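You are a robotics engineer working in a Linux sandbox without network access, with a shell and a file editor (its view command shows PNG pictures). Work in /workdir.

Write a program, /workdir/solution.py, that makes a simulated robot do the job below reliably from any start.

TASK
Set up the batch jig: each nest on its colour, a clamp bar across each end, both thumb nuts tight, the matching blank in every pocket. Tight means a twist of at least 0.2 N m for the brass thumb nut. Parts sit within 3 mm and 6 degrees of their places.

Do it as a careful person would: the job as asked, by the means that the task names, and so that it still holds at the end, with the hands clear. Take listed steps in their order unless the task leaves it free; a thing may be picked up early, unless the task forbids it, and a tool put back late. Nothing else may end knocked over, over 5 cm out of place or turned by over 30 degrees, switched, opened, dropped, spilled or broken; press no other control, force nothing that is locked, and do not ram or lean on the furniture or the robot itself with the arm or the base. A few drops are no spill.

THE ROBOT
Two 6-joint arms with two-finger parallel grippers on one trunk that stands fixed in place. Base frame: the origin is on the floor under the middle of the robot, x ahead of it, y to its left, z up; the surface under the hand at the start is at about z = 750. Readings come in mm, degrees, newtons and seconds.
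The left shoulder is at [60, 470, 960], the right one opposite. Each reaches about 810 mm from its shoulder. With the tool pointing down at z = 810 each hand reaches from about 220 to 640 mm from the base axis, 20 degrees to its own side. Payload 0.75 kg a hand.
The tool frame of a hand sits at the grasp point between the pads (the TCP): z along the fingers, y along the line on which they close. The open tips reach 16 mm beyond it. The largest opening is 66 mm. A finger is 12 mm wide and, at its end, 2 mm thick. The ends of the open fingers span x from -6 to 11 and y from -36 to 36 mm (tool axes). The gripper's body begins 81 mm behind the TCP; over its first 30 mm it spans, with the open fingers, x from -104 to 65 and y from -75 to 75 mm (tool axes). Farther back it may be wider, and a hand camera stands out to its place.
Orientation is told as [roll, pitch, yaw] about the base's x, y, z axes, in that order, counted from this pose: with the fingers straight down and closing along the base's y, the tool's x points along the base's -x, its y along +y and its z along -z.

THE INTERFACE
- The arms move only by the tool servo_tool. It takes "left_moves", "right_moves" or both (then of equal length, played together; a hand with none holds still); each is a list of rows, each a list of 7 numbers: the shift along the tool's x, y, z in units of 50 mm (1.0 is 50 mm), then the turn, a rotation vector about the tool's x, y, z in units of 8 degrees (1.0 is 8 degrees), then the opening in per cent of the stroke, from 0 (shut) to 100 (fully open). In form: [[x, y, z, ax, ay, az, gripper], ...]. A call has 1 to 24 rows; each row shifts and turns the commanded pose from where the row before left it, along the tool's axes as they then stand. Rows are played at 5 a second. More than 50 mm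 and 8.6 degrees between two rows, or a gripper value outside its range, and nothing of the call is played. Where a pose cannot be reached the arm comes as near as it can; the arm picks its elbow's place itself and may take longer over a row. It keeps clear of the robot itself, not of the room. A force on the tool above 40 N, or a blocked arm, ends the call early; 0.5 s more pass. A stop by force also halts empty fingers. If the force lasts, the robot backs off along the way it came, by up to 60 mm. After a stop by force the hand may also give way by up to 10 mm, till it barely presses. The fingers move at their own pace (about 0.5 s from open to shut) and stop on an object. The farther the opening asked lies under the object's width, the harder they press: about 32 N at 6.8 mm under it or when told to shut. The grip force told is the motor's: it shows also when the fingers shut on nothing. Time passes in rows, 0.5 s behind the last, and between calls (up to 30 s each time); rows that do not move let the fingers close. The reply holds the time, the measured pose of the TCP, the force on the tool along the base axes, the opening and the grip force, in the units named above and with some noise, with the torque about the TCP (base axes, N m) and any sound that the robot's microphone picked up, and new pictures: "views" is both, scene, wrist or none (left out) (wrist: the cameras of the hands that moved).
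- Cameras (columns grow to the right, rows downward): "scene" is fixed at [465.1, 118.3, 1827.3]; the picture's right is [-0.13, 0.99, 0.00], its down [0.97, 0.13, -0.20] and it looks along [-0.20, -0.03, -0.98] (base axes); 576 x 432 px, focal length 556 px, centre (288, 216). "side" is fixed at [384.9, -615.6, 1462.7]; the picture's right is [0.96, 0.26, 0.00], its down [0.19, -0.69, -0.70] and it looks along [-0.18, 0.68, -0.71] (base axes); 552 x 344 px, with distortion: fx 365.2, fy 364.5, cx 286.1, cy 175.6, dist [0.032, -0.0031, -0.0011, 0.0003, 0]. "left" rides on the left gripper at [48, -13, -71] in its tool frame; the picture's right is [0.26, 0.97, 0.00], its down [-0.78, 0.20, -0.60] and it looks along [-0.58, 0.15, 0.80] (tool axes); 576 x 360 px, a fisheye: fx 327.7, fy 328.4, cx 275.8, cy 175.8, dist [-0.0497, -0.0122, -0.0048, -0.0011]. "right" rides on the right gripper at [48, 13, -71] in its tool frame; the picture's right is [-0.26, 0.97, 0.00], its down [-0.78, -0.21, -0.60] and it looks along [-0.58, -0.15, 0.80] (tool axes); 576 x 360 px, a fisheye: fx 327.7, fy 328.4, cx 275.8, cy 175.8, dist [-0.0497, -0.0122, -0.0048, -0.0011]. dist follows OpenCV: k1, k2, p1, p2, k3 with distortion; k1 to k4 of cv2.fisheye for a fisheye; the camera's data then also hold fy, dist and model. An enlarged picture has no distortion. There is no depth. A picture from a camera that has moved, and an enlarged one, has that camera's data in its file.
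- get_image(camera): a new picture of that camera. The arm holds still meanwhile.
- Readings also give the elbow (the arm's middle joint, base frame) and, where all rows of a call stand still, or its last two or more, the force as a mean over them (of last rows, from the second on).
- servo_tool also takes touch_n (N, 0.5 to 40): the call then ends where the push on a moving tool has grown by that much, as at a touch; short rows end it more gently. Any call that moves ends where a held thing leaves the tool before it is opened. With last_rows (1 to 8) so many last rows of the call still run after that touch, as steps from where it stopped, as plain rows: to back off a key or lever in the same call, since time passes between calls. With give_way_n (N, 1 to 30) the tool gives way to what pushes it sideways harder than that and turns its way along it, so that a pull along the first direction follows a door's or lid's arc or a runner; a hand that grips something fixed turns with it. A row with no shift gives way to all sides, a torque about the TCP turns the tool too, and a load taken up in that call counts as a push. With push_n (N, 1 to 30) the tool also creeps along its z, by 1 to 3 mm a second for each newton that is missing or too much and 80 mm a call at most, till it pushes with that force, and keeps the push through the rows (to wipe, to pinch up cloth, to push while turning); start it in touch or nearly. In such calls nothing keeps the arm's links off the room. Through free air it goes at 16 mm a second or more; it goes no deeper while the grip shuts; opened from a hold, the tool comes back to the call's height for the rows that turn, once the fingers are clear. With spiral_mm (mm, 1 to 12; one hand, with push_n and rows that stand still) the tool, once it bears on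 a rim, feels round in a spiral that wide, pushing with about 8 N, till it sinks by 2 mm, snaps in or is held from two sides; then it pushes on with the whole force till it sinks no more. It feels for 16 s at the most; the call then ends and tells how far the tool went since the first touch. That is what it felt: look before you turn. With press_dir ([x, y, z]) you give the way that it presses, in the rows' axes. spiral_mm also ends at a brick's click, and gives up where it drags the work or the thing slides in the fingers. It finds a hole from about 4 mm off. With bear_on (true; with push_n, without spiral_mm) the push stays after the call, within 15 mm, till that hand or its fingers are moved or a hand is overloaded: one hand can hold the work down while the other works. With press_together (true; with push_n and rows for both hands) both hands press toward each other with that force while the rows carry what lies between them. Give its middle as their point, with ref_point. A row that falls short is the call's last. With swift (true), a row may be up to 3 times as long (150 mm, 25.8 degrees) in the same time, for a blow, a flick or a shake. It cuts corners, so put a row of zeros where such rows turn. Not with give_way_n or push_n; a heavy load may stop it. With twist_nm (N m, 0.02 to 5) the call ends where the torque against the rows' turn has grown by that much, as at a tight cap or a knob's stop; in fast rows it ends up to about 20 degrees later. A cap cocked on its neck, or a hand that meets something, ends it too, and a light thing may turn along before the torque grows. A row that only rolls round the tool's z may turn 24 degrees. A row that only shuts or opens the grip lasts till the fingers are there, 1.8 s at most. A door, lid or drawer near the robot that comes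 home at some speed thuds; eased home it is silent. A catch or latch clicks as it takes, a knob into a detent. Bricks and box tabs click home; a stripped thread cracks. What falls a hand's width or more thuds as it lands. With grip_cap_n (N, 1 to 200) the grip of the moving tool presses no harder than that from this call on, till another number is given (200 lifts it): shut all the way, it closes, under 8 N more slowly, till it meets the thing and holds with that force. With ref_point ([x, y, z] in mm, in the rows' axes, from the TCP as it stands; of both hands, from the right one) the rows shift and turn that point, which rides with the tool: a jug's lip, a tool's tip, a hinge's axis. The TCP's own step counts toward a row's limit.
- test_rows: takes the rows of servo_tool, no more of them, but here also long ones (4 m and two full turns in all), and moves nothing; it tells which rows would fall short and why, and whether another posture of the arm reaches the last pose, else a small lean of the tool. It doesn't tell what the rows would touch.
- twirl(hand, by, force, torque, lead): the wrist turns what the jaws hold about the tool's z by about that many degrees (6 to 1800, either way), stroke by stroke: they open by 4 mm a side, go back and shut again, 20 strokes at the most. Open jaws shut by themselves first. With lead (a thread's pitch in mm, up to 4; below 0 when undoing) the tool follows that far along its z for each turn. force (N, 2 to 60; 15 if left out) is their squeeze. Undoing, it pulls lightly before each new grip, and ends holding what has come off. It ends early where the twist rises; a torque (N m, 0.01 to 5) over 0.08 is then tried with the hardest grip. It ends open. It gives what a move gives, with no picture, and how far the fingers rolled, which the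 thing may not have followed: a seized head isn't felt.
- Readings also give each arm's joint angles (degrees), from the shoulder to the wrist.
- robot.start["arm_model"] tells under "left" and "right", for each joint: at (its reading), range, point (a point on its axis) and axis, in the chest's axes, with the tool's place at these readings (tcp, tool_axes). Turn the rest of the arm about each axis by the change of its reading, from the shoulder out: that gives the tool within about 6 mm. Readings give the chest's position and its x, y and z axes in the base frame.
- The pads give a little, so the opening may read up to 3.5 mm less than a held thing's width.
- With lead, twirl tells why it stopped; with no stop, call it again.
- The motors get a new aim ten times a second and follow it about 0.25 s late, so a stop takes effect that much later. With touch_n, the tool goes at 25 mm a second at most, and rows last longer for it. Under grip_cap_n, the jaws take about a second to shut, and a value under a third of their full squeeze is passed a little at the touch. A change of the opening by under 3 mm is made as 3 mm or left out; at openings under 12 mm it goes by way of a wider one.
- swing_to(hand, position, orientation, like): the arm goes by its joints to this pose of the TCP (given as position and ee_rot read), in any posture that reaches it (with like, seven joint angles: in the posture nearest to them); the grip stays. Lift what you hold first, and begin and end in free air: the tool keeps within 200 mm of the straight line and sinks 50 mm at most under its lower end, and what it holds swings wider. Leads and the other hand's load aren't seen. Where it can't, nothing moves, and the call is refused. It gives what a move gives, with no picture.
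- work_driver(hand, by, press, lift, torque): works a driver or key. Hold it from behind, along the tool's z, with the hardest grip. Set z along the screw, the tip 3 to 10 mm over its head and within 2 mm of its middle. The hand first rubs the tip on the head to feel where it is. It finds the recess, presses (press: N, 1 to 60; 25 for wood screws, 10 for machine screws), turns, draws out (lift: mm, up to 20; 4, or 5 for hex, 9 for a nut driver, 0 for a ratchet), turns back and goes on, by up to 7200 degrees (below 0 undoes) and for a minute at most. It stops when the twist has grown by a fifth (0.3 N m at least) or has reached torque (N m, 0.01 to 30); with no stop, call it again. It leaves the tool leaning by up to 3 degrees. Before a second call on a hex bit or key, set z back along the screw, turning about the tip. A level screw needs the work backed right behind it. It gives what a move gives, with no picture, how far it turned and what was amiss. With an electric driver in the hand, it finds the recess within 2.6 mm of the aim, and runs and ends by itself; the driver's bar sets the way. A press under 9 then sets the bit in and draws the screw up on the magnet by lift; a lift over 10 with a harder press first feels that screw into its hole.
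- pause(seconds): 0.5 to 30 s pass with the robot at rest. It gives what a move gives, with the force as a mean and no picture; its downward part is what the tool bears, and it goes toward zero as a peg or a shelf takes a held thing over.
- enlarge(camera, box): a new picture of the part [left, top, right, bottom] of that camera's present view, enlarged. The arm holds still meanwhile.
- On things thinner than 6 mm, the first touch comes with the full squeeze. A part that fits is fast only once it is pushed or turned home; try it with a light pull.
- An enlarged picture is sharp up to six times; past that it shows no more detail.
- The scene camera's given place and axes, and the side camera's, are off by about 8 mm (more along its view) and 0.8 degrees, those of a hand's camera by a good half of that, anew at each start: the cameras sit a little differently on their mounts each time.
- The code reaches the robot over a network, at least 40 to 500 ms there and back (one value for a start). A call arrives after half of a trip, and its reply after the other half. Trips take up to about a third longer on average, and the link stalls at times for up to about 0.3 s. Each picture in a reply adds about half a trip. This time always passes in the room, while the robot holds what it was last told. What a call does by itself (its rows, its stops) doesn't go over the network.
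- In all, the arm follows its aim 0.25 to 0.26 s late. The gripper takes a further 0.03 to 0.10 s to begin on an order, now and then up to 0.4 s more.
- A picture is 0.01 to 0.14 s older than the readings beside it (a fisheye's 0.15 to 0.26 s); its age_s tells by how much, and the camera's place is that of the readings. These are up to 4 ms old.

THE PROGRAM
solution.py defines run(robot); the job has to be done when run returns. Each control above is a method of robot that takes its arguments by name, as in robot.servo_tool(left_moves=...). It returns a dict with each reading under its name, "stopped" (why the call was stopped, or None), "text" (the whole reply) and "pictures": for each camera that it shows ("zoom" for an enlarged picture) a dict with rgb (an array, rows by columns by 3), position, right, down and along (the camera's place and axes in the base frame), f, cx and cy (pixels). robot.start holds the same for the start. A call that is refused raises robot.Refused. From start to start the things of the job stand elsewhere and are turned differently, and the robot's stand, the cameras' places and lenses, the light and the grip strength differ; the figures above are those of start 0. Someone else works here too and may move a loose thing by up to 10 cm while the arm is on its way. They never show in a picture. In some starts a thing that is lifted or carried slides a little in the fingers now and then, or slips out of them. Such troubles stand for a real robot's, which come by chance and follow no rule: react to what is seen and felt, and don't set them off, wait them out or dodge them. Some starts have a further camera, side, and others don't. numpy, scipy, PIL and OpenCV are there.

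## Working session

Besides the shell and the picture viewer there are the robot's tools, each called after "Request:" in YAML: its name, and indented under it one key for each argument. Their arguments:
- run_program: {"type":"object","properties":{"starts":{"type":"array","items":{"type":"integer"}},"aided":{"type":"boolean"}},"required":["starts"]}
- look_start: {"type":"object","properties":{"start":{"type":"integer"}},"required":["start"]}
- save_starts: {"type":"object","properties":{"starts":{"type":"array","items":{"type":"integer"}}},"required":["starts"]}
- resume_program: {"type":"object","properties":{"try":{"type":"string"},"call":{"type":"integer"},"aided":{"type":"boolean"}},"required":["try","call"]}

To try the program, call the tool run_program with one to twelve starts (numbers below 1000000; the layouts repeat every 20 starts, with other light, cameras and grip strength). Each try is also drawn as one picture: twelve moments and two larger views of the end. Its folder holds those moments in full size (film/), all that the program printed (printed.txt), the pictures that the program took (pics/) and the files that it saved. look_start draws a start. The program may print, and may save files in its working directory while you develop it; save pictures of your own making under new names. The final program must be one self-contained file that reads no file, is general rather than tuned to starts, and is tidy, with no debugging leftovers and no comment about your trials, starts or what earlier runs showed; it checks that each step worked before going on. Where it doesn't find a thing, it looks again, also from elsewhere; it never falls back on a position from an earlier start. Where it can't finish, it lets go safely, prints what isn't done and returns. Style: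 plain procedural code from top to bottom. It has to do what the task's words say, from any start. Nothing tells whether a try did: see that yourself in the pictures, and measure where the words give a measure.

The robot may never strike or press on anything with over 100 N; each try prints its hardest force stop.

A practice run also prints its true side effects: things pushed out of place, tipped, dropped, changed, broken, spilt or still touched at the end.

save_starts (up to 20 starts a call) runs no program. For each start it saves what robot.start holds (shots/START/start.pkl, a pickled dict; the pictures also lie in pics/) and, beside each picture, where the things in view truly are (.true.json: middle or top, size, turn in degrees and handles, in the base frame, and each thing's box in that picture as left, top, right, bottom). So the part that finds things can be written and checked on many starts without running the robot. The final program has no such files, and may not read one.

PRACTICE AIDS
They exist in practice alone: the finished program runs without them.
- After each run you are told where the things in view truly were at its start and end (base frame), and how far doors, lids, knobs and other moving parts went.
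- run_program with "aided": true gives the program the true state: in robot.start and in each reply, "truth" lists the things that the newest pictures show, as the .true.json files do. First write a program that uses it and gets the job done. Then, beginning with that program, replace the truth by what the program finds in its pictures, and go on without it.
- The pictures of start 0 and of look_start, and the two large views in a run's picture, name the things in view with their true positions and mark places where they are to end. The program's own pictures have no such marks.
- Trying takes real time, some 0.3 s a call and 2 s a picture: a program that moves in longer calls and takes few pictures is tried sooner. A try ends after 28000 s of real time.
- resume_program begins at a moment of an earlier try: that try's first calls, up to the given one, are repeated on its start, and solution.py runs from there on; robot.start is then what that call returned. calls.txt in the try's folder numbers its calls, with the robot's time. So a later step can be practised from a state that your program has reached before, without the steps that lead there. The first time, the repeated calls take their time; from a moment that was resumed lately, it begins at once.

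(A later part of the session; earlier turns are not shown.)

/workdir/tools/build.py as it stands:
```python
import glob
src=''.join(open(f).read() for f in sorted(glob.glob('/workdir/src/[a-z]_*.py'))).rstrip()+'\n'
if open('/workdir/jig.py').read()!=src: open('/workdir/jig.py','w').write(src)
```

View /workdir/view/c508.png

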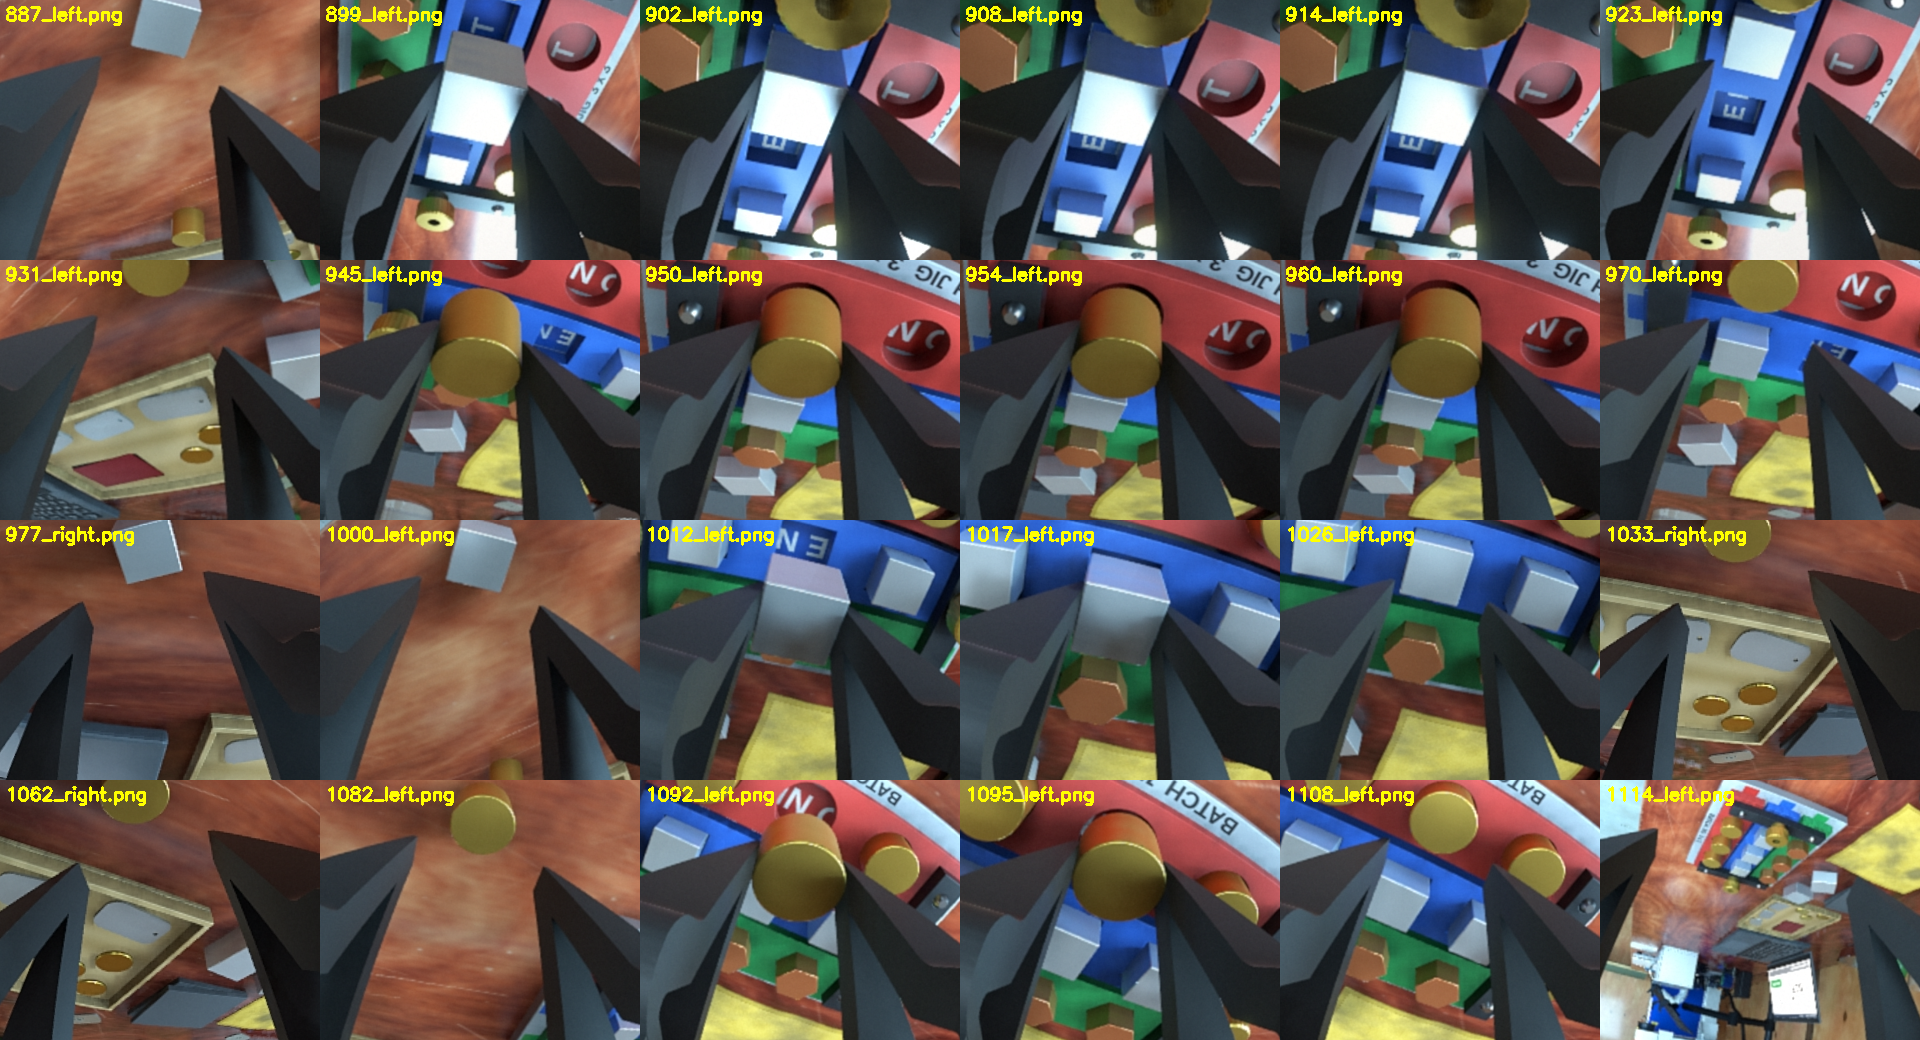

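Request:
run_program:
  starts: [600,605,606,609,611,612,614,617,619,608,610,603]
  aided: false

```text
start 600: the program ran to its end; ended at 1308 s after 922 calls; force stops 0; side effects: none; picture: runs/042_start600/film.png
truly, at the start (base frame, mm): jig plate middle [440.0, 190.0, 771.0], turned -90.0 degrees; red nest middle [387.0, 433.0, 755.0], turned 2.0 degrees; brass seal middle [340.0, 32.0, 762.0], turned 48.0 degrees; brass seal middle [305.0, -242.0, 762.0], turned -84.0 degrees; brass seal middle [451.0, -235.0, 762.0], turned 89.0 degrees; blue nest middle [427.0, 521.0, 755.0], turned -4.0 degrees; aluminium cube middle [340.0, -122.0, 762.0], turned -159.0 degrees; aluminium cube middle [355.0, -295.0, 762.0], turned -92.0 degrees; aluminium cube middle [315.0, -173.0, 762.0], turned 86.0 degrees; green nest middle [404.0, 363.0, 755.0], turned -3.0 degrees; copper hexagon middle [394.0, 3.0, 762.0], turned -178.0 degrees; copper hexagon middle [343.0, -38.0, 762.0], turned -83.0 degrees; copper hexagon middle [444.0, 14.0, 762.0], turned 176.0 degrees; clamp bar middle [467.0, -120.0, 755.0], turned 15.0 degrees; clamp bar middle [453.0, -179.0, 755.0], turned 6.0 degrees; brass thumb nut middle [325.0, 114.0, 760.0], turned -112.0 degrees
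truly, at the end (base frame, mm): jig plate middle [440.0, 190.0, 771.0], turned -90.0 degrees; red nest middle [395.0, 190.0, 769.0], turned -90.0 degrees; brass seal middle [395.0, 237.0, 776.0], turned 66.0 degrees; brass seal middle [394.0, 190.0, 776.0], turned -30.0 degrees; brass seal middle [395.0, 143.0, 776.0], turned 134.0 degrees; blue nest middle [440.0, 190.0, 769.0], turned -90.0 degrees; aluminium cube middle [440.0, 237.0, 776.0], turned -1.0 degrees; aluminium cube middle [441.0, 190.0, 776.0], turned 0.0 degrees; aluminium cube middle [441.0, 142.0, 776.0], turned -1.0 degrees; green nest middle [485.0, 190.0, 769.0], turned -90.0 degrees; copper hexagon middle [485.0, 238.0, 776.0], turned 90.0 degrees; copper hexagon middle [485.0, 144.0, 776.0], turned -90.0 degrees; copper hexagon middle [485.0, 190.0, 776.0], turned 150.0 degrees; clamp bar middle [440.0, 274.0, 779.0], turned 0.0 degrees; clamp bar middle [440.0, 106.0, 779.0], turned -180.0 degrees; brass thumb nut middle [440.0, 106.0, 794.0], turned -111.0 degrees
Looking again: the nut is not where it was
The jig is set up.

start 605: the program ran to its end; ended at 1774 s after 1174 calls; force stops 0; side effects: none; picture: runs/042_start605/film.png
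truly, at the start (base frame, mm): jig plate middle [540.0, 40.0, 771.0], turned -90.0 degrees; red nest middle [528.0, 290.0, 755.0], turned 1.0 degrees; brass seal middle [546.0, -190.0, 762.0], turned 145.0 degrees; brass seal middle [415.0, 142.0, 762.0], turned -108.0 degrees; brass seal middle [467.0, -175.0, 762.0], turned 37.0 degrees; blue nest middle [502.0, 377.0, 755.0], turned 176.0 degrees; aluminium cube middle [415.0, -17.0, 762.0], turned -13.0 degrees; aluminium cube middle [439.0, -274.0, 762.0], turned -36.0 degrees; aluminium cube middle [413.0, 57.0, 762.0], turned -11.0 degrees; green nest middle [511.0, 209.0, 755.0], turned -1.0 degrees; copper hexagon middle [583.0, -486.0, 762.0], turned 24.0 degrees; copper hexagon middle [399.0, -95.0, 762.0], turned 166.0 degrees; copper hexagon middle [494.0, -246.0, 762.0], turned -3.0 degrees; clamp bar middle [526.0, -332.0, 755.0], turned -5.0 degrees; clamp bar middle [465.0, -388.0, 755.0], turned -179.0 degrees; brass thumb nut middle [414.0, -174.0, 760.0], turned -156.0 degrees
truly, at the end (base frame, mm): jig plate middle [539.0, 40.0, 771.0], turned -90.0 degrees; red nest middle [494.0, 40.0, 769.0], turned 90.0 degrees; brass seal middle [494.0, -7.0, 776.0], turned 174.0 degrees; brass seal middle [495.0, 87.0, 776.0], turned -111.0 degrees; brass seal middle [494.0, 40.0, 776.0], turned -53.0 degrees; blue nest middle [539.0, 40.0, 769.0], turned -90.0 degrees; aluminium cube middle [539.0, 40.0, 776.0], turned 90.0 degrees; aluminium cube middle [540.0, 87.0, 776.0], turned -90.0 degrees; aluminium cube middle [539.0, -7.0, 776.0], turned 0.0 degrees; green nest middle [585.0, 40.0, 769.0], turned -90.0 degrees; copper hexagon middle [585.0, -7.0, 776.0], turned -32.0 degrees; copper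 hexagon middle [586.0, 87.0, 776.0], turned -150.0 degrees; copper hexagon middle [585.0, 39.0, 776.0], turned 31.0 degrees; clamp bar middle [539.0, 124.0, 779.0], turned 180.0 degrees; clamp bar middle [539.0, -44.0, 779.0], turned 0.0 degrees; brass thumb nut middle [539.0, -44.0, 794.0], turned -106.0 degrees
Looking again: the green nest does not sit in its place
The jig is set up.

start 606: the program ran to its end; ended at 1272 s after 1070 calls; force stops 0; side effects: none; picture: runs/042_start606/film.png
truly, at the start (base frame, mm): jig plate middle [469.0, 116.0, 771.0], turned 2.0 degrees; red nest middle [455.0, 335.0, 755.0], turned -7.0 degrees; brass seal middle [418.0, -68.0, 762.0], turned -79.0 degrees; brass seal middle [385.0, -340.0, 762.0], turned 84.0 degrees; brass seal middle [561.0, -76.0, 762.0], turned -124.0 degrees; blue nest middle [444.0, 431.0, 755.0], turned 2.0 degrees; aluminium cube middle [410.0, -113.0, 762.0], turned -178.0 degrees; aluminium cube middle [361.0, -89.0, 762.0], turned 17.0 degrees; aluminium cube middle [556.0, -12.0, 762.0], turned -40.0 degrees; green nest middle [457.0, 237.0, 755.0], turned 1.0 degrees; copper hexagon middle [443.0, -178.0, 762.0], turned -109.0 degrees; copper hexagon middle [492.0, -118.0, 762.0], turned 67.0 degrees; copper hexagon middle [523.0, -183.0, 762.0], turned -118.0 degrees; clamp bar middle [418.0, -255.0, 755.0], turned -10.0 degrees; clamp bar middle [550.0, -397.0, 755.0], turned -122.0 degrees; brass thumb nut middle [356.0, -192.0, 760.0], turned -21.0 degrees
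truly, at the end (base frame, mm): jig plate middle [469.0, 116.0, 771.0], turned 2.0 degrees; red nest middle [471.0, 71.0, 769.0], turned 1.0 degrees; brass seal middle [518.0, 72.0, 778.0], turned -52.0 degrees; brass seal middle [424.0, 70.0, 776.0], turned -38.0 degrees; brass seal middle [471.0, 71.0, 776.0], turned -92.0 degrees; blue nest middle [469.0, 116.0, 769.0], turned 2.0 degrees; aluminium cube middle [469.0, 116.0, 776.0], turned -179.0 degrees; aluminium cube middle [516.0, 117.0, 776.0], turned 92.0 degrees; aluminium cube middle [422.0, 114.0, 776.0], turned 92.0 degrees; green nest middle [468.0, 161.0, 769.0], turned 2.0 degrees; copper hexagon middle [421.0, 160.0, 776.0], turned 1.0 degrees; copper hexagon middle [467.0, 161.0, 776.0], turned 62.0 degrees; copper hexagon middle [515.0, 162.0, 776.0], turned -119.0 degrees; clamp bar middle [385.0, 113.0, 779.0], turned -88.0 degrees; clamp bar middle [553.0, 119.0, 779.0], turned -88.0 degrees; brass thumb nut middle [553.0, 118.0, 794.0], turned 15.0 degrees
Looking again: no bar can be found and brought to its place
Looking again: something is in the way of the left hand
Looking again: the nut is not where it was
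The jig is set up.

start 609: the program ran to its end; ended at 1229 s after 1009 calls; force stops 0; side effects: none; picture: runs/042_start609/film.png
truly, at the start (base frame, mm): jig plate middle [490.0, 140.0, 771.0], turned -90.0 degrees; red nest middle [477.0, 380.0, 755.0], turned 3.0 degrees; brass seal middle [396.0, -156.0, 762.0], turned -164.0 degrees; brass seal middle [360.0, 127.0, 762.0], turned -50.0 degrees; brass seal middle [396.0, -362.0, 762.0], turned 155.0 degrees; blue nest middle [473.0, 460.0, 755.0], turned 1.0 degrees; aluminium cube middle [383.0, -24.0, 762.0], turned 39.0 degrees; aluminium cube middle [373.0, 48.0, 762.0], turned -163.0 degrees; aluminium cube middle [460.0, -23.0, 762.0], turned -59.0 degrees; green nest middle [476.0, 316.0, 755.0], turned -1.0 degrees; copper hexagon middle [512.0, -145.0, 762.0], turned 100.0 degrees; copper hexagon middle [343.0, -93.0, 762.0], turned -139.0 degrees; copper hexagon middle [441.0, -101.0, 762.0], turned -10.0 degrees; clamp bar middle [516.0, -194.0, 755.0], turned 3.0 degrees; clamp bar middle [502.0, -307.0, 755.0], turned -50.0 degrees; brass thumb nut middle [492.0, -77.0, 760.0], turned -45.0 degrees
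truly, at the end (base frame, mm): jig plate middle [490.0, 140.0, 771.0], turned -90.0 degrees; red nest middle [445.0, 140.0, 769.0], turned -90.0 degrees; brass seal middle [445.0, 187.0, 776.0], turned -136.0 degrees; brass seal middle [445.0, 93.0, 776.0], turned -45.0 degrees; brass seal middle [445.0, 140.0, 776.0], turned -128.0 degrees; blue nest middle [490.0, 140.0, 769.0], turned -90.0 degrees; aluminium cube middle [491.0, 187.0, 776.0], turned 0.0 degrees; aluminium cube middle [490.0, 93.0, 776.0], turned 179.0 degrees; aluminium cube middle [490.0, 140.0, 776.0], turned 0.0 degrees; green nest middle [535.0, 140.0, 769.0], turned 90.0 degrees; copper hexagon middle [535.0, 140.0, 776.0], turned 90.0 degrees; copper hexagon middle [534.0, 93.0, 776.0], turned -150.0 degrees; copper hexagon middle [535.0, 187.0, 776.0], turned 30.0 degrees; clamp bar middle [490.0, 224.0, 779.0], turned 0.0 degrees; clamp bar middle [490.0, 56.0, 779.0], turned -180.0 degrees; brass thumb nut middle [490.0, 56.0, 794.0], turned -117.0 degrees
The jig is set up.

start 611: the program ran to its end; ended at 1346 s after 1112 calls; force stops 0; side effects: none; picture: runs/042_start611/film.png
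truly, at the start (base frame, mm): jig plate middle [490.0, 40.0, 771.0], turned -90.0 degrees; red nest middle [452.0, 291.0, 755.0], turned 0.0 degrees; brass seal middle [541.0, -222.0, 762.0], turned -95.0 degrees; brass seal middle [379.0, 36.0, 762.0], turned 173.0 degrees; brass seal middle [386.0, -337.0, 762.0], turned -70.0 degrees; blue nest middle [465.0, 367.0, 755.0], turned -8.0 degrees; aluminium cube middle [451.0, -220.0, 762.0], turned -165.0 degrees; aluminium cube middle [439.0, -166.0, 762.0], turned -179.0 degrees; aluminium cube middle [513.0, -175.0, 762.0], turned -41.0 degrees; green nest middle [445.0, 207.0, 755.0], turned -172.0 degrees; copper hexagon middle [458.0, -105.0, 762.0], turned 4.0 degrees; copper hexagon middle [359.0, -210.0, 762.0], turned -26.0 degrees; copper hexagon middle [451.0, -410.0, 762.0], turned -40.0 degrees; clamp bar middle [505.0, -274.0, 755.0], turned 4.0 degrees; clamp bar middle [486.0, -351.0, 755.0], turned 12.0 degrees; brass thumb nut middle [370.0, -77.0, 760.0], turned 70.0 degrees
truly, at the end (base frame, mm): jig plate middle [490.0, 40.0, 771.0], turned -90.0 degrees; red nest middle [445.0, 40.0, 769.0], turned -90.0 degrees; brass seal middle [445.0, -6.0, 776.0], turned 29.0 degrees; brass seal middle [445.0, 87.0, 776.0], turned 157.0 degrees; brass seal middle [445.0, 41.0, 776.0], turned -144.0 degrees; blue nest middle [489.0, 40.0, 769.0], turned 90.0 degrees; aluminium cube middle [489.0, 87.0, 776.0], turned -90.0 degrees; aluminium cube middle [489.0, 40.0, 776.0], turned -90.0 degrees; aluminium cube middle [489.0, -7.0, 776.0], turned -91.0 degrees; green nest middle [535.0, 40.0, 769.0], turned -90.0 degrees; copper hexagon middle [535.0, -7.0, 776.0], turned -90.0 degrees; copper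 hexagon middle [535.0, 41.0, 776.0], turned 90.0 degrees; copper hexagon middle [535.0, 87.0, 776.0], turned 30.0 degrees; clamp bar middle [490.0, -44.0, 779.0], turned 0.0 degrees; clamp bar middle [490.0, 124.0, 779.0], turned 0.0 degrees; brass thumb nut middle [490.0, -44.0, 794.0], turned 42.0 degrees
Looking again: the left arm was stopped in row 1 (left hand): the held thing left the tool; the commanded pose is now the measured one
Looking again: the left arm was stopped in row 6 (left hand): the held thing left the tool; the commanded pose is now the measured one
Looking again: the right arm was stopped in row 6 (right hand): the held thing left the tool; the commanded pose is now the measured one
The jig is set up.

start 612: the program ran to its end; ended at 1668 s after 1113 calls; force stops 0; side effects: none; picture: runs/042_start612/film.png
truly, at the start (base frame, mm): jig plate middle [313.0, 148.0, 771.0], turned -88.0 degrees; red nest middle [320.0, 375.0, 755.0], turned -2.0 degrees; brass seal middle [206.0, -155.0, 762.0], turned -154.0 degrees; brass seal middle [392.0, -138.0, 762.0], turned -176.0 degrees; brass seal middle [227.0, -257.0, 762.0], turned 129.0 degrees; blue nest middle [320.0, 447.0, 755.0], turned 4.0 degrees; aluminium cube middle [391.0, -22.0, 762.0], turned -9.0 degrees; aluminium cube middle [345.0, -36.0, 762.0], turned 109.0 degrees; aluminium cube middle [224.0, -50.0, 762.0], turned -29.0 degrees; green nest middle [320.0, 312.0, 755.0], turned 0.0 degrees; copper hexagon middle [299.0, -76.0, 762.0], turned -84.0 degrees; copper hexagon middle [292.0, -7.0, 762.0], turned -66.0 degrees; copper hexagon middle [378.0, -87.0, 762.0], turned 149.0 degrees; clamp bar middle [358.0, -184.0, 755.0], turned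 3.0 degrees; clamp bar middle [355.0, -249.0, 755.0], turned 150.0 degrees; brass thumb nut middle [293.0, -127.0, 760.0], turned 175.0 degrees
truly, at the end (base frame, mm): jig plate middle [313.0, 148.0, 771.0], turned -88.0 degrees; red nest middle [268.0, 147.0, 769.0], turned -88.0 degrees; brass seal middle [268.0, 147.0, 776.0], turned 98.0 degrees; brass seal middle [266.0, 194.0, 776.0], turned -150.0 degrees; brass seal middle [269.0, 100.0, 776.0], turned 11.0 degrees; blue nest middle [314.0, 148.0, 769.0], turned -88.0 degrees; aluminium cube middle [315.0, 101.0, 776.0], turned 2.0 degrees; aluminium cube middle [313.0, 148.0, 776.0], turned 2.0 degrees; aluminium cube middle [312.0, 195.0, 776.0], turned -88.0 degrees; green nest middle [358.0, 150.0, 769.0], turned -88.0 degrees; copper hexagon middle [357.0, 197.0, 776.0], turned -148.0 degrees; copper hexagon middle [360.0, 102.0, 776.0], turned 152.0 degrees; copper hexagon middle [358.0, 150.0, 776.0], turned 152.0 degrees; clamp bar middle [315.0, 65.0, 779.0], turned 2.0 degrees; clamp bar middle [310.0, 232.0, 779.0], turned 2.0 degrees; brass thumb nut middle [316.0, 64.0, 794.0], turned 73.0 degrees
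Looking again: no red nest can be found and brought to its place
Looking again: no bar can be found and brought to its place
The jig is set up.

start 614: the program ran to its end; ended at 1031 s after 866 calls; force stops 1, the hardest at 40 N; side effects: none; picture: runs/042_start614/film.png
truly, at the start (base frame, mm): jig plate middle [340.0, 190.0, 771.0], turned -90.0 degrees; red nest middle [311.0, 439.0, 755.0], turned -2.0 degrees; brass seal middle [228.0, 231.0, 762.0], turned -12.0 degrees; brass seal middle [254.0, -27.0, 762.0], turned 107.0 degrees; brass seal middle [306.0, 40.0, 762.0], turned 171.0 degrees; blue nest middle [322.0, 523.0, 755.0], turned -2.0 degrees; aluminium cube middle [387.0, -262.0, 762.0], turned -56.0 degrees; aluminium cube middle [213.0, 104.0, 762.0], turned -40.0 degrees; aluminium cube middle [235.0, 34.0, 762.0], turned -155.0 degrees; green nest middle [301.0, 363.0, 755.0], turned 0.0 degrees; copper hexagon middle [382.0, -160.0, 762.0], turned -1.0 degrees; copper hexagon middle [225.0, -83.0, 762.0], turned 17.0 degrees; copper hexagon middle [391.0, -10.0, 762.0], turned 33.0 degrees; clamp bar middle [327.0, -91.0, 755.0], turned 106.0 degrees; clamp bar middle [222.0, -247.0, 755.0], turned -76.0 degrees; brass thumb nut middle [332.0, -229.0, 760.0], turned 87.0 degrees
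truly, at the end (base frame, mm): jig plate middle [340.0, 190.0, 771.0], turned -90.0 degrees; red nest middle [294.0, 190.0, 769.0], turned -90.0 degrees; brass seal middle [294.0, 143.0, 776.0], turned -46.0 degrees; brass seal middle [294.0, 237.0, 776.0], turned 135.0 degrees; brass seal middle [294.0, 190.0, 776.0], turned 166.0 degrees; blue nest middle [340.0, 190.0, 769.0], turned -90.0 degrees; aluminium cube middle [340.0, 143.0, 776.0], turned 90.0 degrees; aluminium cube middle [339.0, 190.0, 776.0], turned 0.0 degrees; aluminium cube middle [340.0, 237.0, 776.0], turned 91.0 degrees; green nest middle [385.0, 190.0, 769.0], turned -90.0 degrees; copper hexagon middle [385.0, 142.0, 776.0], turned -30.0 degrees; copper hexagon middle [385.0, 190.0, 776.0], turned 90.0 degrees; copper hexagon middle [385.0, 237.0, 776.0], turned -150.0 degrees; clamp bar middle [339.0, 274.0, 779.0], turned 0.0 degrees; clamp bar middle [340.0, 106.0, 779.0], turned 0.0 degrees; brass thumb nut middle [340.0, 274.0, 794.0], turned 84.0 degrees
The jig is set up.

start 617: the program ran to its end; ended at 1055 s after 949 calls; force stops 0; side effects: none; picture: runs/042_start617/film.png
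truly, at the start (base frame, mm): jig plate middle [363.0, 38.0, 771.0], turned -3.0 degrees; red nest middle [354.0, 273.0, 755.0], turned 0.0 degrees; brass seal middle [361.0, -95.0, 762.0], turned 108.0 degrees; brass seal middle [419.0, -183.0, 762.0], turned 104.0 degrees; brass seal middle [352.0, -219.0, 762.0], turned 81.0 degrees; blue nest middle [380.0, 366.0, 755.0], turned 1.0 degrees; aluminium cube middle [291.0, -78.0, 762.0], turned -28.0 degrees; aluminium cube middle [300.0, -359.0, 762.0], turned -4.0 degrees; aluminium cube middle [452.0, -124.0, 762.0], turned -35.0 degrees; green nest middle [365.0, 167.0, 755.0], turned -2.0 degrees; copper hexagon middle [281.0, -216.0, 762.0], turned 117.0 degrees; copper hexagon middle [291.0, -152.0, 762.0], turned 96.0 degrees; copper hexagon middle [312.0, -298.0, 762.0], turned 104.0 degrees; clamp bar middle [414.0, -270.0, 755.0], turned 8.0 degrees; clamp bar middle [310.0, -419.0, 755.0], turned -14.0 degrees; brass thumb nut middle [260.0, -274.0, 760.0], turned -144.0 degrees
truly, at the end (base frame, mm): jig plate middle [363.0, 38.0, 771.0], turned -3.0 degrees; red nest middle [360.0, -7.0, 769.0], turned -3.0 degrees; brass seal middle [408.0, -10.0, 776.0], turned -139.0 degrees; brass seal middle [361.0, -7.0, 776.0], turned 108.0 degrees; brass seal middle [314.0, -4.0, 776.0], turned 99.0 degrees; blue nest middle [363.0, 38.0, 769.0], turned -4.0 degrees; aluminium cube middle [362.0, 38.0, 776.0], turned -4.0 degrees; aluminium cube middle [410.0, 34.0, 776.0], turned 176.0 degrees; aluminium cube middle [315.0, 41.0, 776.0], turned -93.0 degrees; green nest middle [366.0, 83.0, 769.0], turned -3.0 degrees; copper hexagon middle [319.0, 86.0, 776.0], turned -122.0 degrees; copper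 hexagon middle [412.0, 81.0, 776.0], turned -4.0 degrees; copper hexagon middle [365.0, 83.0, 776.0], turned -4.0 degrees; clamp bar middle [279.0, 43.0, 779.0], turned 87.0 degrees; clamp bar middle [446.0, 33.0, 779.0], turned -93.0 degrees; brass thumb nut middle [279.0, 43.0, 794.0], turned 164.0 degrees
Looking again: no bar can be found and brought to its place
Looking again: the right arm was stopped (right hand): the held thing left the tool; the commanded pose is now the measured one
Looking again: the right arm was stopped in row 1 (right hand): the held thing left the tool; the commanded pose is now the measured one
The jig is set up.

start 619: the program ran to its end; ended at 1291 s after 962 calls; force stops 0; side effects: none; picture: runs/042_start619/film.png
truly, at the start (base frame, mm): jig plate middle [490.0, -10.0, 771.0], turned -90.0 degrees; red nest middle [442.0, 235.0, 755.0], turned 4.0 degrees; brass seal middle [362.0, -44.0, 762.0], turned -93.0 degrees; brass seal middle [403.0, -365.0, 762.0], turned -108.0 degrees; brass seal middle [499.0, -528.0, 762.0], turned 42.0 degrees; blue nest middle [458.0, 321.0, 755.0], turned 6.0 degrees; aluminium cube middle [347.0, 72.0, 762.0], turned 130.0 degrees; aluminium cube middle [427.0, -199.0, 762.0], turned -32.0 degrees; aluminium cube middle [364.0, -218.0, 762.0], turned 3.0 degrees; green nest middle [462.0, 163.0, 755.0], turned -1.0 degrees; copper hexagon middle [367.0, -438.0, 762.0], turned 172.0 degrees; copper hexagon middle [449.0, -272.0, 762.0], turned -14.0 degrees; copper hexagon middle [541.0, -195.0, 762.0], turned 100.0 degrees; clamp bar middle [510.0, -347.0, 755.0], turned -5.0 degrees; clamp bar middle [512.0, -389.0, 755.0], turned -4.0 degrees; brass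 thumb nut middle [375.0, -148.0, 760.0], turned -62.0 degrees
truly, at the end (base frame, mm): jig plate middle [490.0, -10.0, 771.0], turned -90.0 degrees; red nest middle [445.0, -10.0, 769.0], turned 90.0 degrees; brass seal middle [445.0, -57.0, 776.0], turned -115.0 degrees; brass seal middle [445.0, -9.0, 776.0], turned 1.0 degrees; brass seal middle [445.0, 37.0, 776.0], turned -139.0 degrees; blue nest middle [490.0, -10.0, 769.0], turned 90.0 degrees; aluminium cube middle [489.0, 36.0, 776.0], turned -90.0 degrees; aluminium cube middle [490.0, -10.0, 776.0], turned -179.0 degrees; aluminium cube middle [490.0, -57.0, 776.0], turned 0.0 degrees; green nest middle [535.0, -10.0, 769.0], turned -90.0 degrees; copper hexagon middle [535.0, -10.0, 776.0], turned 90.0 degrees; copper hexagon middle [536.0, 37.0, 776.0], turned -150.0 degrees; copper hexagon middle [535.0, -57.0, 776.0], turned 89.0 degrees; clamp bar middle [489.0, 74.0, 779.0], turned -180.0 degrees; clamp bar middle [490.0, -94.0, 779.0], turned 0.0 degrees; brass thumb nut middle [490.0, 74.0, 794.0], turned 62.0 degrees
Looking again: the right arm cannot get there
The jig is set up.

start 608: the program ran to its end; ended at 1217 s after 1004 calls; force stops 0; side effects: none; picture: runs/042_start608/film.png
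truly, at the start (base frame, mm): jig plate middle [490.0, 190.0, 771.0], turned -90.0 degrees; red nest middle [445.0, 436.0, 755.0], turned 5.0 degrees; brass seal middle [521.0, 36.0, 762.0], turned 147.0 degrees; brass seal middle [412.0, -6.0, 762.0], turned -131.0 degrees; brass seal middle [541.0, -68.0, 762.0], turned 159.0 degrees; blue nest middle [463.0, 516.0, 755.0], turned 5.0 degrees; aluminium cube middle [485.0, -252.0, 762.0], turned 113.0 degrees; aluminium cube middle [369.0, 70.0, 762.0], turned 1.0 degrees; aluminium cube middle [552.0, -281.0, 762.0], turned 164.0 degrees; green nest middle [470.0, 362.0, 755.0], turned 0.0 degrees; copper hexagon middle [460.0, -83.0, 762.0], turned -6.0 degrees; copper hexagon middle [376.0, 152.0, 762.0], turned 47.0 degrees; copper hexagon middle [413.0, -321.0, 762.0], turned -143.0 degrees; clamp bar middle [515.0, -158.0, 755.0], turned 1.0 degrees; clamp bar middle [498.0, -199.0, 755.0], turned 5.0 degrees; brass thumb nut middle [394.0, -70.0, 760.0], turned -2.0 degrees
truly, at the end (base frame, mm): jig plate middle [490.0, 190.0, 771.0], turned -90.0 degrees; red nest middle [445.0, 190.0, 769.0], turned -90.0 degrees; brass seal middle [445.0, 142.0, 776.0], turned 107.0 degrees; brass seal middle [446.0, 237.0, 776.0], turned -87.0 degrees; brass seal middle [445.0, 189.0, 776.0], turned -74.0 degrees; blue nest middle [490.0, 190.0, 769.0], turned -90.0 degrees; aluminium cube middle [490.0, 190.0, 776.0], turned -180.0 degrees; aluminium cube middle [490.0, 237.0, 776.0], turned 0.0 degrees; aluminium cube middle [490.0, 143.0, 776.0], turned 90.0 degrees; green nest middle [535.0, 190.0, 769.0], turned -90.0 degrees; copper hexagon middle [536.0, 190.0, 776.0], turned 90.0 degrees; copper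 hexagon middle [536.0, 237.0, 776.0], turned 30.0 degrees; copper hexagon middle [536.0, 143.0, 776.0], turned -150.0 degrees; clamp bar middle [490.0, 106.0, 779.0], turned -180.0 degrees; clamp bar middle [490.0, 274.0, 779.0], turned -180.0 degrees; brass thumb nut middle [490.0, 274.0, 794.0], turned 63.0 degrees
Looking again: the left arm was stopped (left hand): the held thing left the tool; the commanded pose is now the measured one
Looking again: the right arm was stopped (right hand): the held thing left the tool; the commanded pose is now the measured one
Looking again: the right arm was stopped in row 1 (right hand): the held thing left the tool; the commanded pose is now the measured one
Looking again: the right arm was stopped in row 5 (right hand): the held thing left the tool; the commanded pose is now the measured one
The jig is set up.

start 610: the program ran to its end; ended at 1278 s after 993 calls; force stops 0; side effects: none; picture: runs/042_start610/film.png
truly, at the start (base frame, mm): jig plate middle [390.0, 90.0, 771.0], turned -90.0 degrees; red nest middle [370.0, 333.0, 755.0], turned 0.0 degrees; brass seal middle [258.0, 137.0, 762.0], turned -145.0 degrees; brass seal middle [418.0, -67.0, 762.0], turned 53.0 degrees; brass seal middle [439.0, -179.0, 762.0], turned -86.0 degrees; blue nest middle [362.0, 393.0, 755.0], turned 1.0 degrees; aluminium cube middle [354.0, -91.0, 762.0], turned -163.0 degrees; aluminium cube middle [407.0, -126.0, 762.0], turned -118.0 degrees; aluminium cube middle [321.0, -166.0, 762.0], turned -111.0 degrees; green nest middle [362.0, 266.0, 755.0], turned 6.0 degrees; copper hexagon middle [308.0, -269.0, 762.0], turned -85.0 degrees; copper hexagon middle [264.0, 78.0, 762.0], turned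 90.0 degrees; copper hexagon middle [261.0, 6.0, 762.0], turned -139.0 degrees; clamp bar middle [416.0, -239.0, 755.0], turned -3.0 degrees; clamp bar middle [325.0, -412.0, 755.0], turned -73.0 degrees; brass thumb nut middle [309.0, -88.0, 760.0], turned -85.0 degrees
truly, at the end (base frame, mm): jig plate middle [390.0, 90.0, 771.0], turned -90.0 degrees; red nest middle [344.0, 90.0, 769.0], turned -90.0 degrees; brass seal middle [344.0, 137.0, 776.0], turned -137.0 degrees; brass seal middle [344.0, 91.0, 776.0], turned 45.0 degrees; brass seal middle [344.0, 44.0, 776.0], turned -55.0 degrees; blue nest middle [389.0, 90.0, 769.0], turned -90.0 degrees; aluminium cube middle [389.0, 137.0, 776.0], turned 0.0 degrees; aluminium cube middle [389.0, 90.0, 776.0], turned 89.0 degrees; aluminium cube middle [389.0, 43.0, 776.0], turned -1.0 degrees; green nest middle [434.0, 90.0, 769.0], turned -90.0 degrees; copper hexagon middle [434.0, 43.0, 776.0], turned 89.0 degrees; copper hexagon middle [434.0, 90.0, 776.0], turned 29.0 degrees; copper hexagon middle [434.0, 137.0, 776.0], turned -90.0 degrees; clamp bar middle [390.0, 6.0, 779.0], turned 0.0 degrees; clamp bar middle [389.0, 174.0, 779.0], turned -180.0 degrees; brass thumb nut middle [390.0, 174.0, 794.0], turned -56.0 degrees
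Looking again: the hexagon is not where it was
The jig is set up.

start 603: the program ran to its end; ended at 1140 s after 893 calls; force stops 0; side effects: none; picture: runs/042_start603/film.png
truly, at the start (base frame, mm): jig plate middle [390.0, 190.0, 771.0], turned -90.0 degrees; red nest middle [375.0, 406.0, 755.0], turned -7.0 degrees; brass seal middle [452.0, 48.0, 762.0], turned -84.0 degrees; brass seal middle [317.0, 39.0, 762.0], turned -61.0 degrees; brass seal middle [364.0, -21.0, 762.0], turned 85.0 degrees; blue nest middle [356.0, 519.0, 755.0], turned 1.0 degrees; aluminium cube middle [255.0, 25.0, 762.0], turned -152.0 degrees; aluminium cube middle [285.0, -30.0, 762.0], turned 8.0 degrees; aluminium cube middle [356.0, -148.0, 762.0], turned 127.0 degrees; green nest middle [266.0, 182.0, 755.0], turned -94.0 degrees; copper hexagon middle [289.0, -309.0, 762.0], turned 9.0 degrees; copper hexagon middle [285.0, -149.0, 762.0], turned -129.0 degrees; copper hexagon middle [416.0, -23.0, 762.0], turned -177.0 degrees; clamp bar middle [407.0, -95.0, 755.0], turned -9.0 degrees; clamp bar middle [350.0, -293.0, 755.0], turned -108.0 degrees; brass thumb nut middle [272.0, -74.0, 760.0], turned 172.0 degrees
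truly, at the end (base frame, mm): jig plate middle [390.0, 190.0, 771.0], turned -90.0 degrees; red nest middle [344.0, 189.0, 769.0], turned -90.0 degrees; brass seal middle [344.0, 190.0, 776.0], turned 0.0 degrees; brass seal middle [345.0, 142.0, 776.0], turned -47.0 degrees; brass seal middle [344.0, 237.0, 776.0], turned 1.0 degrees; blue nest middle [389.0, 190.0, 769.0], turned -90.0 degrees; aluminium cube middle [390.0, 143.0, 776.0], turned 180.0 degrees; aluminium cube middle [389.0, 237.0, 776.0], turned -90.0 degrees; aluminium cube middle [389.0, 190.0, 776.0], turned -179.0 degrees; green nest middle [435.0, 190.0, 769.0], turned -90.0 degrees; copper hexagon middle [435.0, 190.0, 776.0], turned 31.0 degrees; copper hexagon middle [435.0, 237.0, 776.0], turned 30.0 degrees; copper hexagon middle [435.0, 142.0, 776.0], turned -149.0 degrees; clamp bar middle [390.0, 106.0, 779.0], turned -179.0 degrees; clamp bar middle [390.0, 274.0, 779.0], turned -180.0 degrees; brass thumb nut middle [390.0, 106.0, 794.0], turned -162.0 degrees
Looking again: the cube is not where it was
The jig is set up.
```

```bash
cd /workdir && cat > tools/ends.py <<'E'
import glob,os,sys,cv2,numpy as np
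tiles=[]
for d in sorted(glob.glob('/workdir/runs/%s_start*'%sys.argv[1])):
    ps=sorted(glob.glob(d+'/pics/*.png'),key=lambda p:int(os.path.basename(p).split('_')[0]))
    im=cv2.imread(ps[-1])
    im=cv2.resize(im[0:200,150:430],None,fx=1.7,fy=1.7,interpolation=cv2.INTER_CUBIC)
    cv2.putText(im,d[-3:]+' '+os.path.basename(ps[-1]),(5,20),0,0.6,(0,255,255),2)
    tiles.append(im)
while len(tiles)%4: tiles.append(tiles[0]*0)
cv2.imwrite('/workdir/view/ends.png',np.vstack([np.hstack(tiles[i:i+4]) for i in range(0,len(tiles),4)]))
E
python tools/ends.py 042; sed -n 80,200p tools/wrap.py; cat tools/dv.py; cat dev/e22.py | head -60
```

```text
    hook('survey', checkpoint, lambda r, w: 'jig %s %s\n' % (P(w.jig.pose), true_near('jig', w.jig.pose)) + '\n'.join('      %s %s' % (p.name, P(p.pose)) for p in w.parts if not p.seat))
    hook('calibrate', after=lambda r, w, a: '%s off %s base %s mount %s' % (a.name, a.offsets, a.base, J.to_six(np.linalg.inv(a.drawn_mount) @ a.mount)))
    hook('adjust_arm', after=lambda r, *a: str(r))
    hook('look_closer', after=lambda r, w, s, *a: '%s %s' % (s, ['%s %.2f %s' % (f.name, f.score, f.pose[:2, 3].round()) for f in r if f.score > .5]))
    hook('plan', checkpoint, lambda r, *a: '%s %s cost %.2f | %s' % (r.part.name, 'SEAT %s' % r.seat.pose[:2, 3] if r.seat else 'STAGE %s' % P(r.move.end.pose), r.cost, lean_of(r.move.end)))
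    hook('pick', lambda w, p, st: '%s %s %s' % (p.name, P(st.pose), lean_of(st)), lambda r, w, p, st: '%s gap %.1f' % (r, st.arm.gap))
    hook('locate', after=lambda r, w, a, p, *x: '%s %s %s' % (r, P(p.pose), true_near(p.name, p.pose)))
    hook('approach', after=lambda r, a, pose, *x, **k: 'miss %s' % J.to_six(np.linalg.inv(pose) @ J.tool_pose(a)))
    def lo(a, pose): S.xy = J.tool_pose(a)[:2, 3]
    hook('lower', lo, lambda r, a, pose: 'short %.2f drift %s F %s' % (r, J.tool_pose(a)[:2, 3] - S.xy, S.last[a.name + '_wrist_force']))
    def mh(w, a, v, *x): S.hold = a.hold; S.taken = a.taken; S.fits = []
    hook('measure_hold', mh, lambda r, w, a, v, *x: 'change %s share %s gap %.1f %s' % (J.to_six(np.linalg.inv(S.hold) @ a.hold), ('%.2f' % S.fits[0] if S.fits else 'HIDDEN') + (' SLID %.2f' % max(S.fits) if S.taken is not a.taken else ''), a.gap, true_near(a.held.name, J.tool_pose(a) @ a.hold)))
    J.print = lambda *a: log('PRINT', *a)
    f0 = J.fit
    def fit(*a, **k):
        S.fit = f0(*a, **k); S.fits.append(S.fit.share); S.all_fits = S.all_fits[-3:] + [S.fit]; return S.fit
    J.fit = fit
    hook('find_jig', after=lambda r, w, v, reach, *x: 'reach %s share %.2f n %d moved %s' % (reach, r.share, r.count, J.to_six(np.linalg.inv(w.jig.pose) @ r.pose)) if all(a.calibrated for a in w.arms) else '')
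    hook('sideways', after=lambda r, a, tool: '%.2f %s' % (r, J.to_six(np.linalg.inv(tool @ a.hold) @ J.tool_pose(a) @ a.hold)))
    hook('seat_sighting', after=lambda r, v, seat, pose, *x: '%s score %.2f share %.2f lie %s %s %s' % (seat.name, r.score, r.share, J.to_six(r.lie), 'IN' if r.seat else 'OUT', true_near(seat.name, pose)))
    hook('insert', lambda *a: ' ', lambda r, *a: 'done'); hook('put_down', lambda *a: ' ', lambda r, *a: 'done')
    hook('tighten', checkpoint, lambda r, *a: 'done'); hook('inspect', checkpoint); hook('set_aside', lambda *a: ' ')
    hook('free_rolls', after=lambda r, w, st, n: '%s %s' % (r, lean_of(st)))
    def st(a): return 'q5 %.0f M %.2f at %s gap %.1f F %s' % (a.joints[5], -a.moment @ J.tool_pose(a)[:3, 2], J.tool_pose(a)[:3, 3].round(1), a.gap, S.last[a.name + '_wrist_force'])
    hook('take_nut', after=lambda r, a, goal, roll: st(a) + ' off %s' % (J.tool_pose(a) - J.tool_pose(a, goal))[:3, 3])
    hook('play_rows', after=lambda r, a, rows, **k: st(a) + ' ' + str(k) + ' ' + S.last['text'][:0] if k else '')
    hook('feel_for_pocket', after=lambda r, a, tool: 'moved %s' % (r - tool)[:3, 3])
    hook('twist_home', after=lambda r, a: S.last['text'][:160].replace('\n', ' '))
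    hook('push_in', after=lambda r, a, seat, tool: '%s z %.1f' % (r < 5, J.tool_pose(a)[2, 3] - tool[2, 3]))
    def sn(r, w, a, seat, tool):
        pl = np.linalg.inv(w.jig.pose @ seat.pose)
        return '%s %s %s' % (r, ' | '.join('%.2f %s t%.1f' % (f.share, (pl @ f.pose)[:3, 3], J.tilt(pl @ f.pose)) for f in S.all_fits[-2:]), true_near('nut', w.jig.pose @ seat.pose))
    hook('start_nut', after=sn); hook('press_seal', checkpoint, lambda r, *a: 'done')
    hook('hover_over', after=lambda r, *a: lean_of(r))
    hook('glide', after=lambda r, a, way: '%d rows, off %s gap %.1f' % (len(way), (a.joints - way[-1]).round(1), a.gap))
    def tv(w, a, q, *x): S.glided = S.n; S.q0 = a.joints; S.ng = sum(c[1] == 'servo_tool' for c in S.calls)
    hook('travel', tv, lambda r, w, a, q, *x: 'NO GLIDE %s %s -> %s' % (a.held.name, S.q0.round(), q.round()) if a.held and S.ng == sum(c[1] == 'servo_tool' for c in S.calls) else '')
    hook('wrench', after=lambda r, a: '%.2f' % r)
    hook('swing', after=lambda r, a, q: st(a) if sys._getframe(2).f_code.co_name in ('wrench', 'start_nut') else '')
def run(robot):
    open('jig_copy.txt', 'w').write(SRC)
    S.last = robot.start; S.truth = robot.start.get('truth', []); install(); t0 = time.time(); p = Proxy(robot)
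    try:
        if robot.start['clock'] > 1:
            path = open('/workdir/resume.txt').read().strip(); S.n = int(os.path.basename(path)[:4])
            w = pickle.load(open(path, 'rb')); w.robot = p; S.world = w
            for a in w.arms: a.robot = p
            d = pickle.load(open(sorted(__import__('glob').glob(os.path.dirname(path) + '/../views/*.pkl'))[0], 'rb'))
            w.first_view = types.SimpleNamespace(rgb=cv2.imdecode(d['pic']['rgb'], 1).astype(np.float32))
            keep = J.tidy_up, J.survey
            def once(world): J.tidy_up, J.survey = keep
            if w.jig: J.tidy_up, J.survey = (lambda *a: None), once
            J.finish(w)
        else: J.run(p)
    except Exception:
        log(traceback.format_exc()[-1500:]); print('CRASH', traceback.format_exc()[-150:])
    finally:
        w = S.world
        log('END done %s/16 real %.0fs cpu %.0fs' % (sum(s.done for s in w.seats) if w else 0, time.time() - t0, time.process_time()), show=True)
        pickle.dump(S.calls, open('calls.pkl', 'wb'))
import sys,glob,pickle,json,time; sys.path.insert(0,'/workdir'); sys.path.insert(0,'/workdir/tools')
exec(open('/workdir/tools/build.py').read())
import jig as J
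from jig import *
from PIL import Image
np.set_printoptions(precision=2,suppress=True,linewidth=200)
NAMES={'jig plate':'jig','red nest':'red nest','green nest':'green nest','blue nest':'blue nest','clamp bar':'bar','brass thumb nut':'nut','brass seal':'seal','copper hexagon':'hexagon','aluminium cube':'cube'}
def true_things(L):
    return [(NAMES[t['name']],shift(*t['centre'][:2],t['foot_top_z'][0])@turn('z',t['yaw'])) for t in L if t['name'] in NAMES]
def stitched(o):
    d=o['scene']['pictures']['scene']; big=dict(d); H,W=d['rgb'].shape[:2]
    rgb=cv2.resize(d['rgb'],None,fx=3,fy=3,interpolation=cv2.INTER_CUBIC)
    for t in o['tiles']:
        k=3*d['f']/t['f']
        A=np.array([[k,0,3*d['cx']-.5-k*(t['cx']-.5)],[0,k,3*d['cy']-.5-k*(t['cy']-.5)]])
        cv2.warpAffine(t['rgb'],A,(3*W,3*H),rgb,borderMode=cv2.BORDER_TRANSPARENT)
    big.update(rgb=rgb,f=3*d['f'],cx=3*d['cx'],cy=3*d['cy']); big.pop('fy',None)
    return make_view(big)
def load_survey(s):
    o=pickle.load(open(glob.glob(f'/workdir/runs/02[01]_start{s}/survey.pkl')[0],'rb'))
    return o,stitched(o),true_things(o['scene']['truth'])
def draw(view,items,scale=2,screens=(),box=None):
    im=cv2.resize(np.clip(view.rgb,0,255).astype(np.uint8),None,fx=scale,fy=scale,interpolation=cv2.INTER_CUBIC)
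    for model,col in items:
        P,*_=visible_edges(view,model,list(screens))
        for u in (project(view,P)+.5)*scale-.5: cv2.circle(im,(int(u[0]*16),int(u[1]*16)),12,col,-1,cv2.LINE_AA,4)
    if box is not None: im=im[int(box[1]*scale):int(box[3]*scale),int(box[0]*scale):int(box[2]*scale)]
    return im
def sheet(ims,cols,out='/workdir/view/a.png'):
    h=max(i.shape[0] for i in ims); w=max(i.shape[1] for i in ims); M=np.zeros((h*((len(ims)+cols-1)//cols),w*cols,3),np.uint8)
    for k,i in enumerate(ims): M[h*(k//cols):h*(k//cols)+i.shape[0],w*(k%cols):w*(k%cols)+i.shape[1]]=i
    Image.fromarray(M).save(out)
def label(im,t):
    im=np.ascontiguousarray(im); cv2.putText(im,t,(3,12),0,.42,(0,0,0),3); cv2.putText(im,t,(3,12),0,.42,(255,255,0),1); return im
def rundir(run):
    import os
    return f'/workdir/runs/{run}' if os.path.isdir(f'/workdir/runs/{run}') else glob.glob(f'/workdir/runs/{run}*')[0]
def load_view(run,n):
    d=pickle.load(open(rundir(run)+'/views/%04d.pkl'%n,'rb'))
    pic=dict(d['pic']); pic['rgb']=cv2.imdecode(pic['rgb'],1); w=pickle.loads(d['world'])
    if 'scene' in pic: v=Record(**dict(pic['scene'],rgb=pic['rgb'].astype(np.float32),clear=np.pad(np.ones(np.array(pic['rgb'].shape[:2])-6,np.uint8),3)))
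    else: v=make_view(pic,d['pose'])
    arm=next((a for a in w.arms if a.name==d['arm']),None)
    return v,w,arm,d['truth']
def views_of(run): return sorted(int(f[-8:-4]) for f in glob.glob(rundir(run)+'/views/*.pkl'))
def boxof(v,model,m=25):
    u=project(v,outline_points(model)); lo=np.maximum(u.min(0)-m,0); hi=np.minimum(u.max(0)+m,v.rgb.shape[1::-1]); return [*lo,*hi]
import sys; sys.path.insert(0,'/workdir/tools')
import wrap; from wrap import J, log, S, true_near
import numpy as np
from jig import *
state=dict(rng=None,drops={})
insert0=J.insert
def insert(world,stance,seat):
    state['rng']=rng=state['rng'] or np.random.default_rng(int(abs(world.jig.pose[1,3])))
    key=(seat.name,seat.pose[0,3],seat.pose[1,3]); n=state['drops'][key]=state['drops'].get(key,0)+1
    if n>1: return insert0(world,stance,seat)
    arm=stance.arm; q1=raised(arm,stance.joints,HOVER+seat.entry-release_height(world,seat)-6); a=tool_pose(arm); e=tool_pose(arm,q1)
    for _ in range(50):
        t=rng.uniform(.55,1); d=(heading(e@inv(a))+180)%360-180
        pose=frame((turn('z',-(1-t)*d+rng.normal(0,5))@e)[:3,:3],np.r_[(1-t)*a[:2,3]+t*e[:2,3]+rng.normal(0,[14,10]),e[2,3]+4])
        Q=[q for q in postures(arm,pose) if abs(q-q1).max()<70]
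        if Q: break
    J.travel(world,arm,Q[0] if Q else q1); J.set_gap(arm,60); J.command(arm,world.robot.pause,seconds=1.0)
    log('DROPPED',arm.held.name,wrap.P(inv(world.jig.pose)@tool_pose(arm)@arm.hold))
    raise J.Trouble('DROP')
J.insert=insert
seats0=J.make_seats
plan0=J.plan
def plan(world,seats):
    if seats[0].stage>2:
        for s in world.seats: s.done=True
        raise J.Trouble('ENOUGH')
    return plan0(world,seats)
J.plan=plan; J.inspect=lambda w:None
src=wrap.SRC[wrap.SRC.index('def finish('):wrap.SRC.index('def run(')].replace('< 30','< 60').replace('< 10','< 6').replace("setbacks.append(sum(seat.done for seat in world.seats))","if str(reason)=='DROP': setbacks.clear()\n            setbacks.append(sum(seat.done for seat in world.seats))")
exec(src,J.__dict__)
run=wrap.run
```

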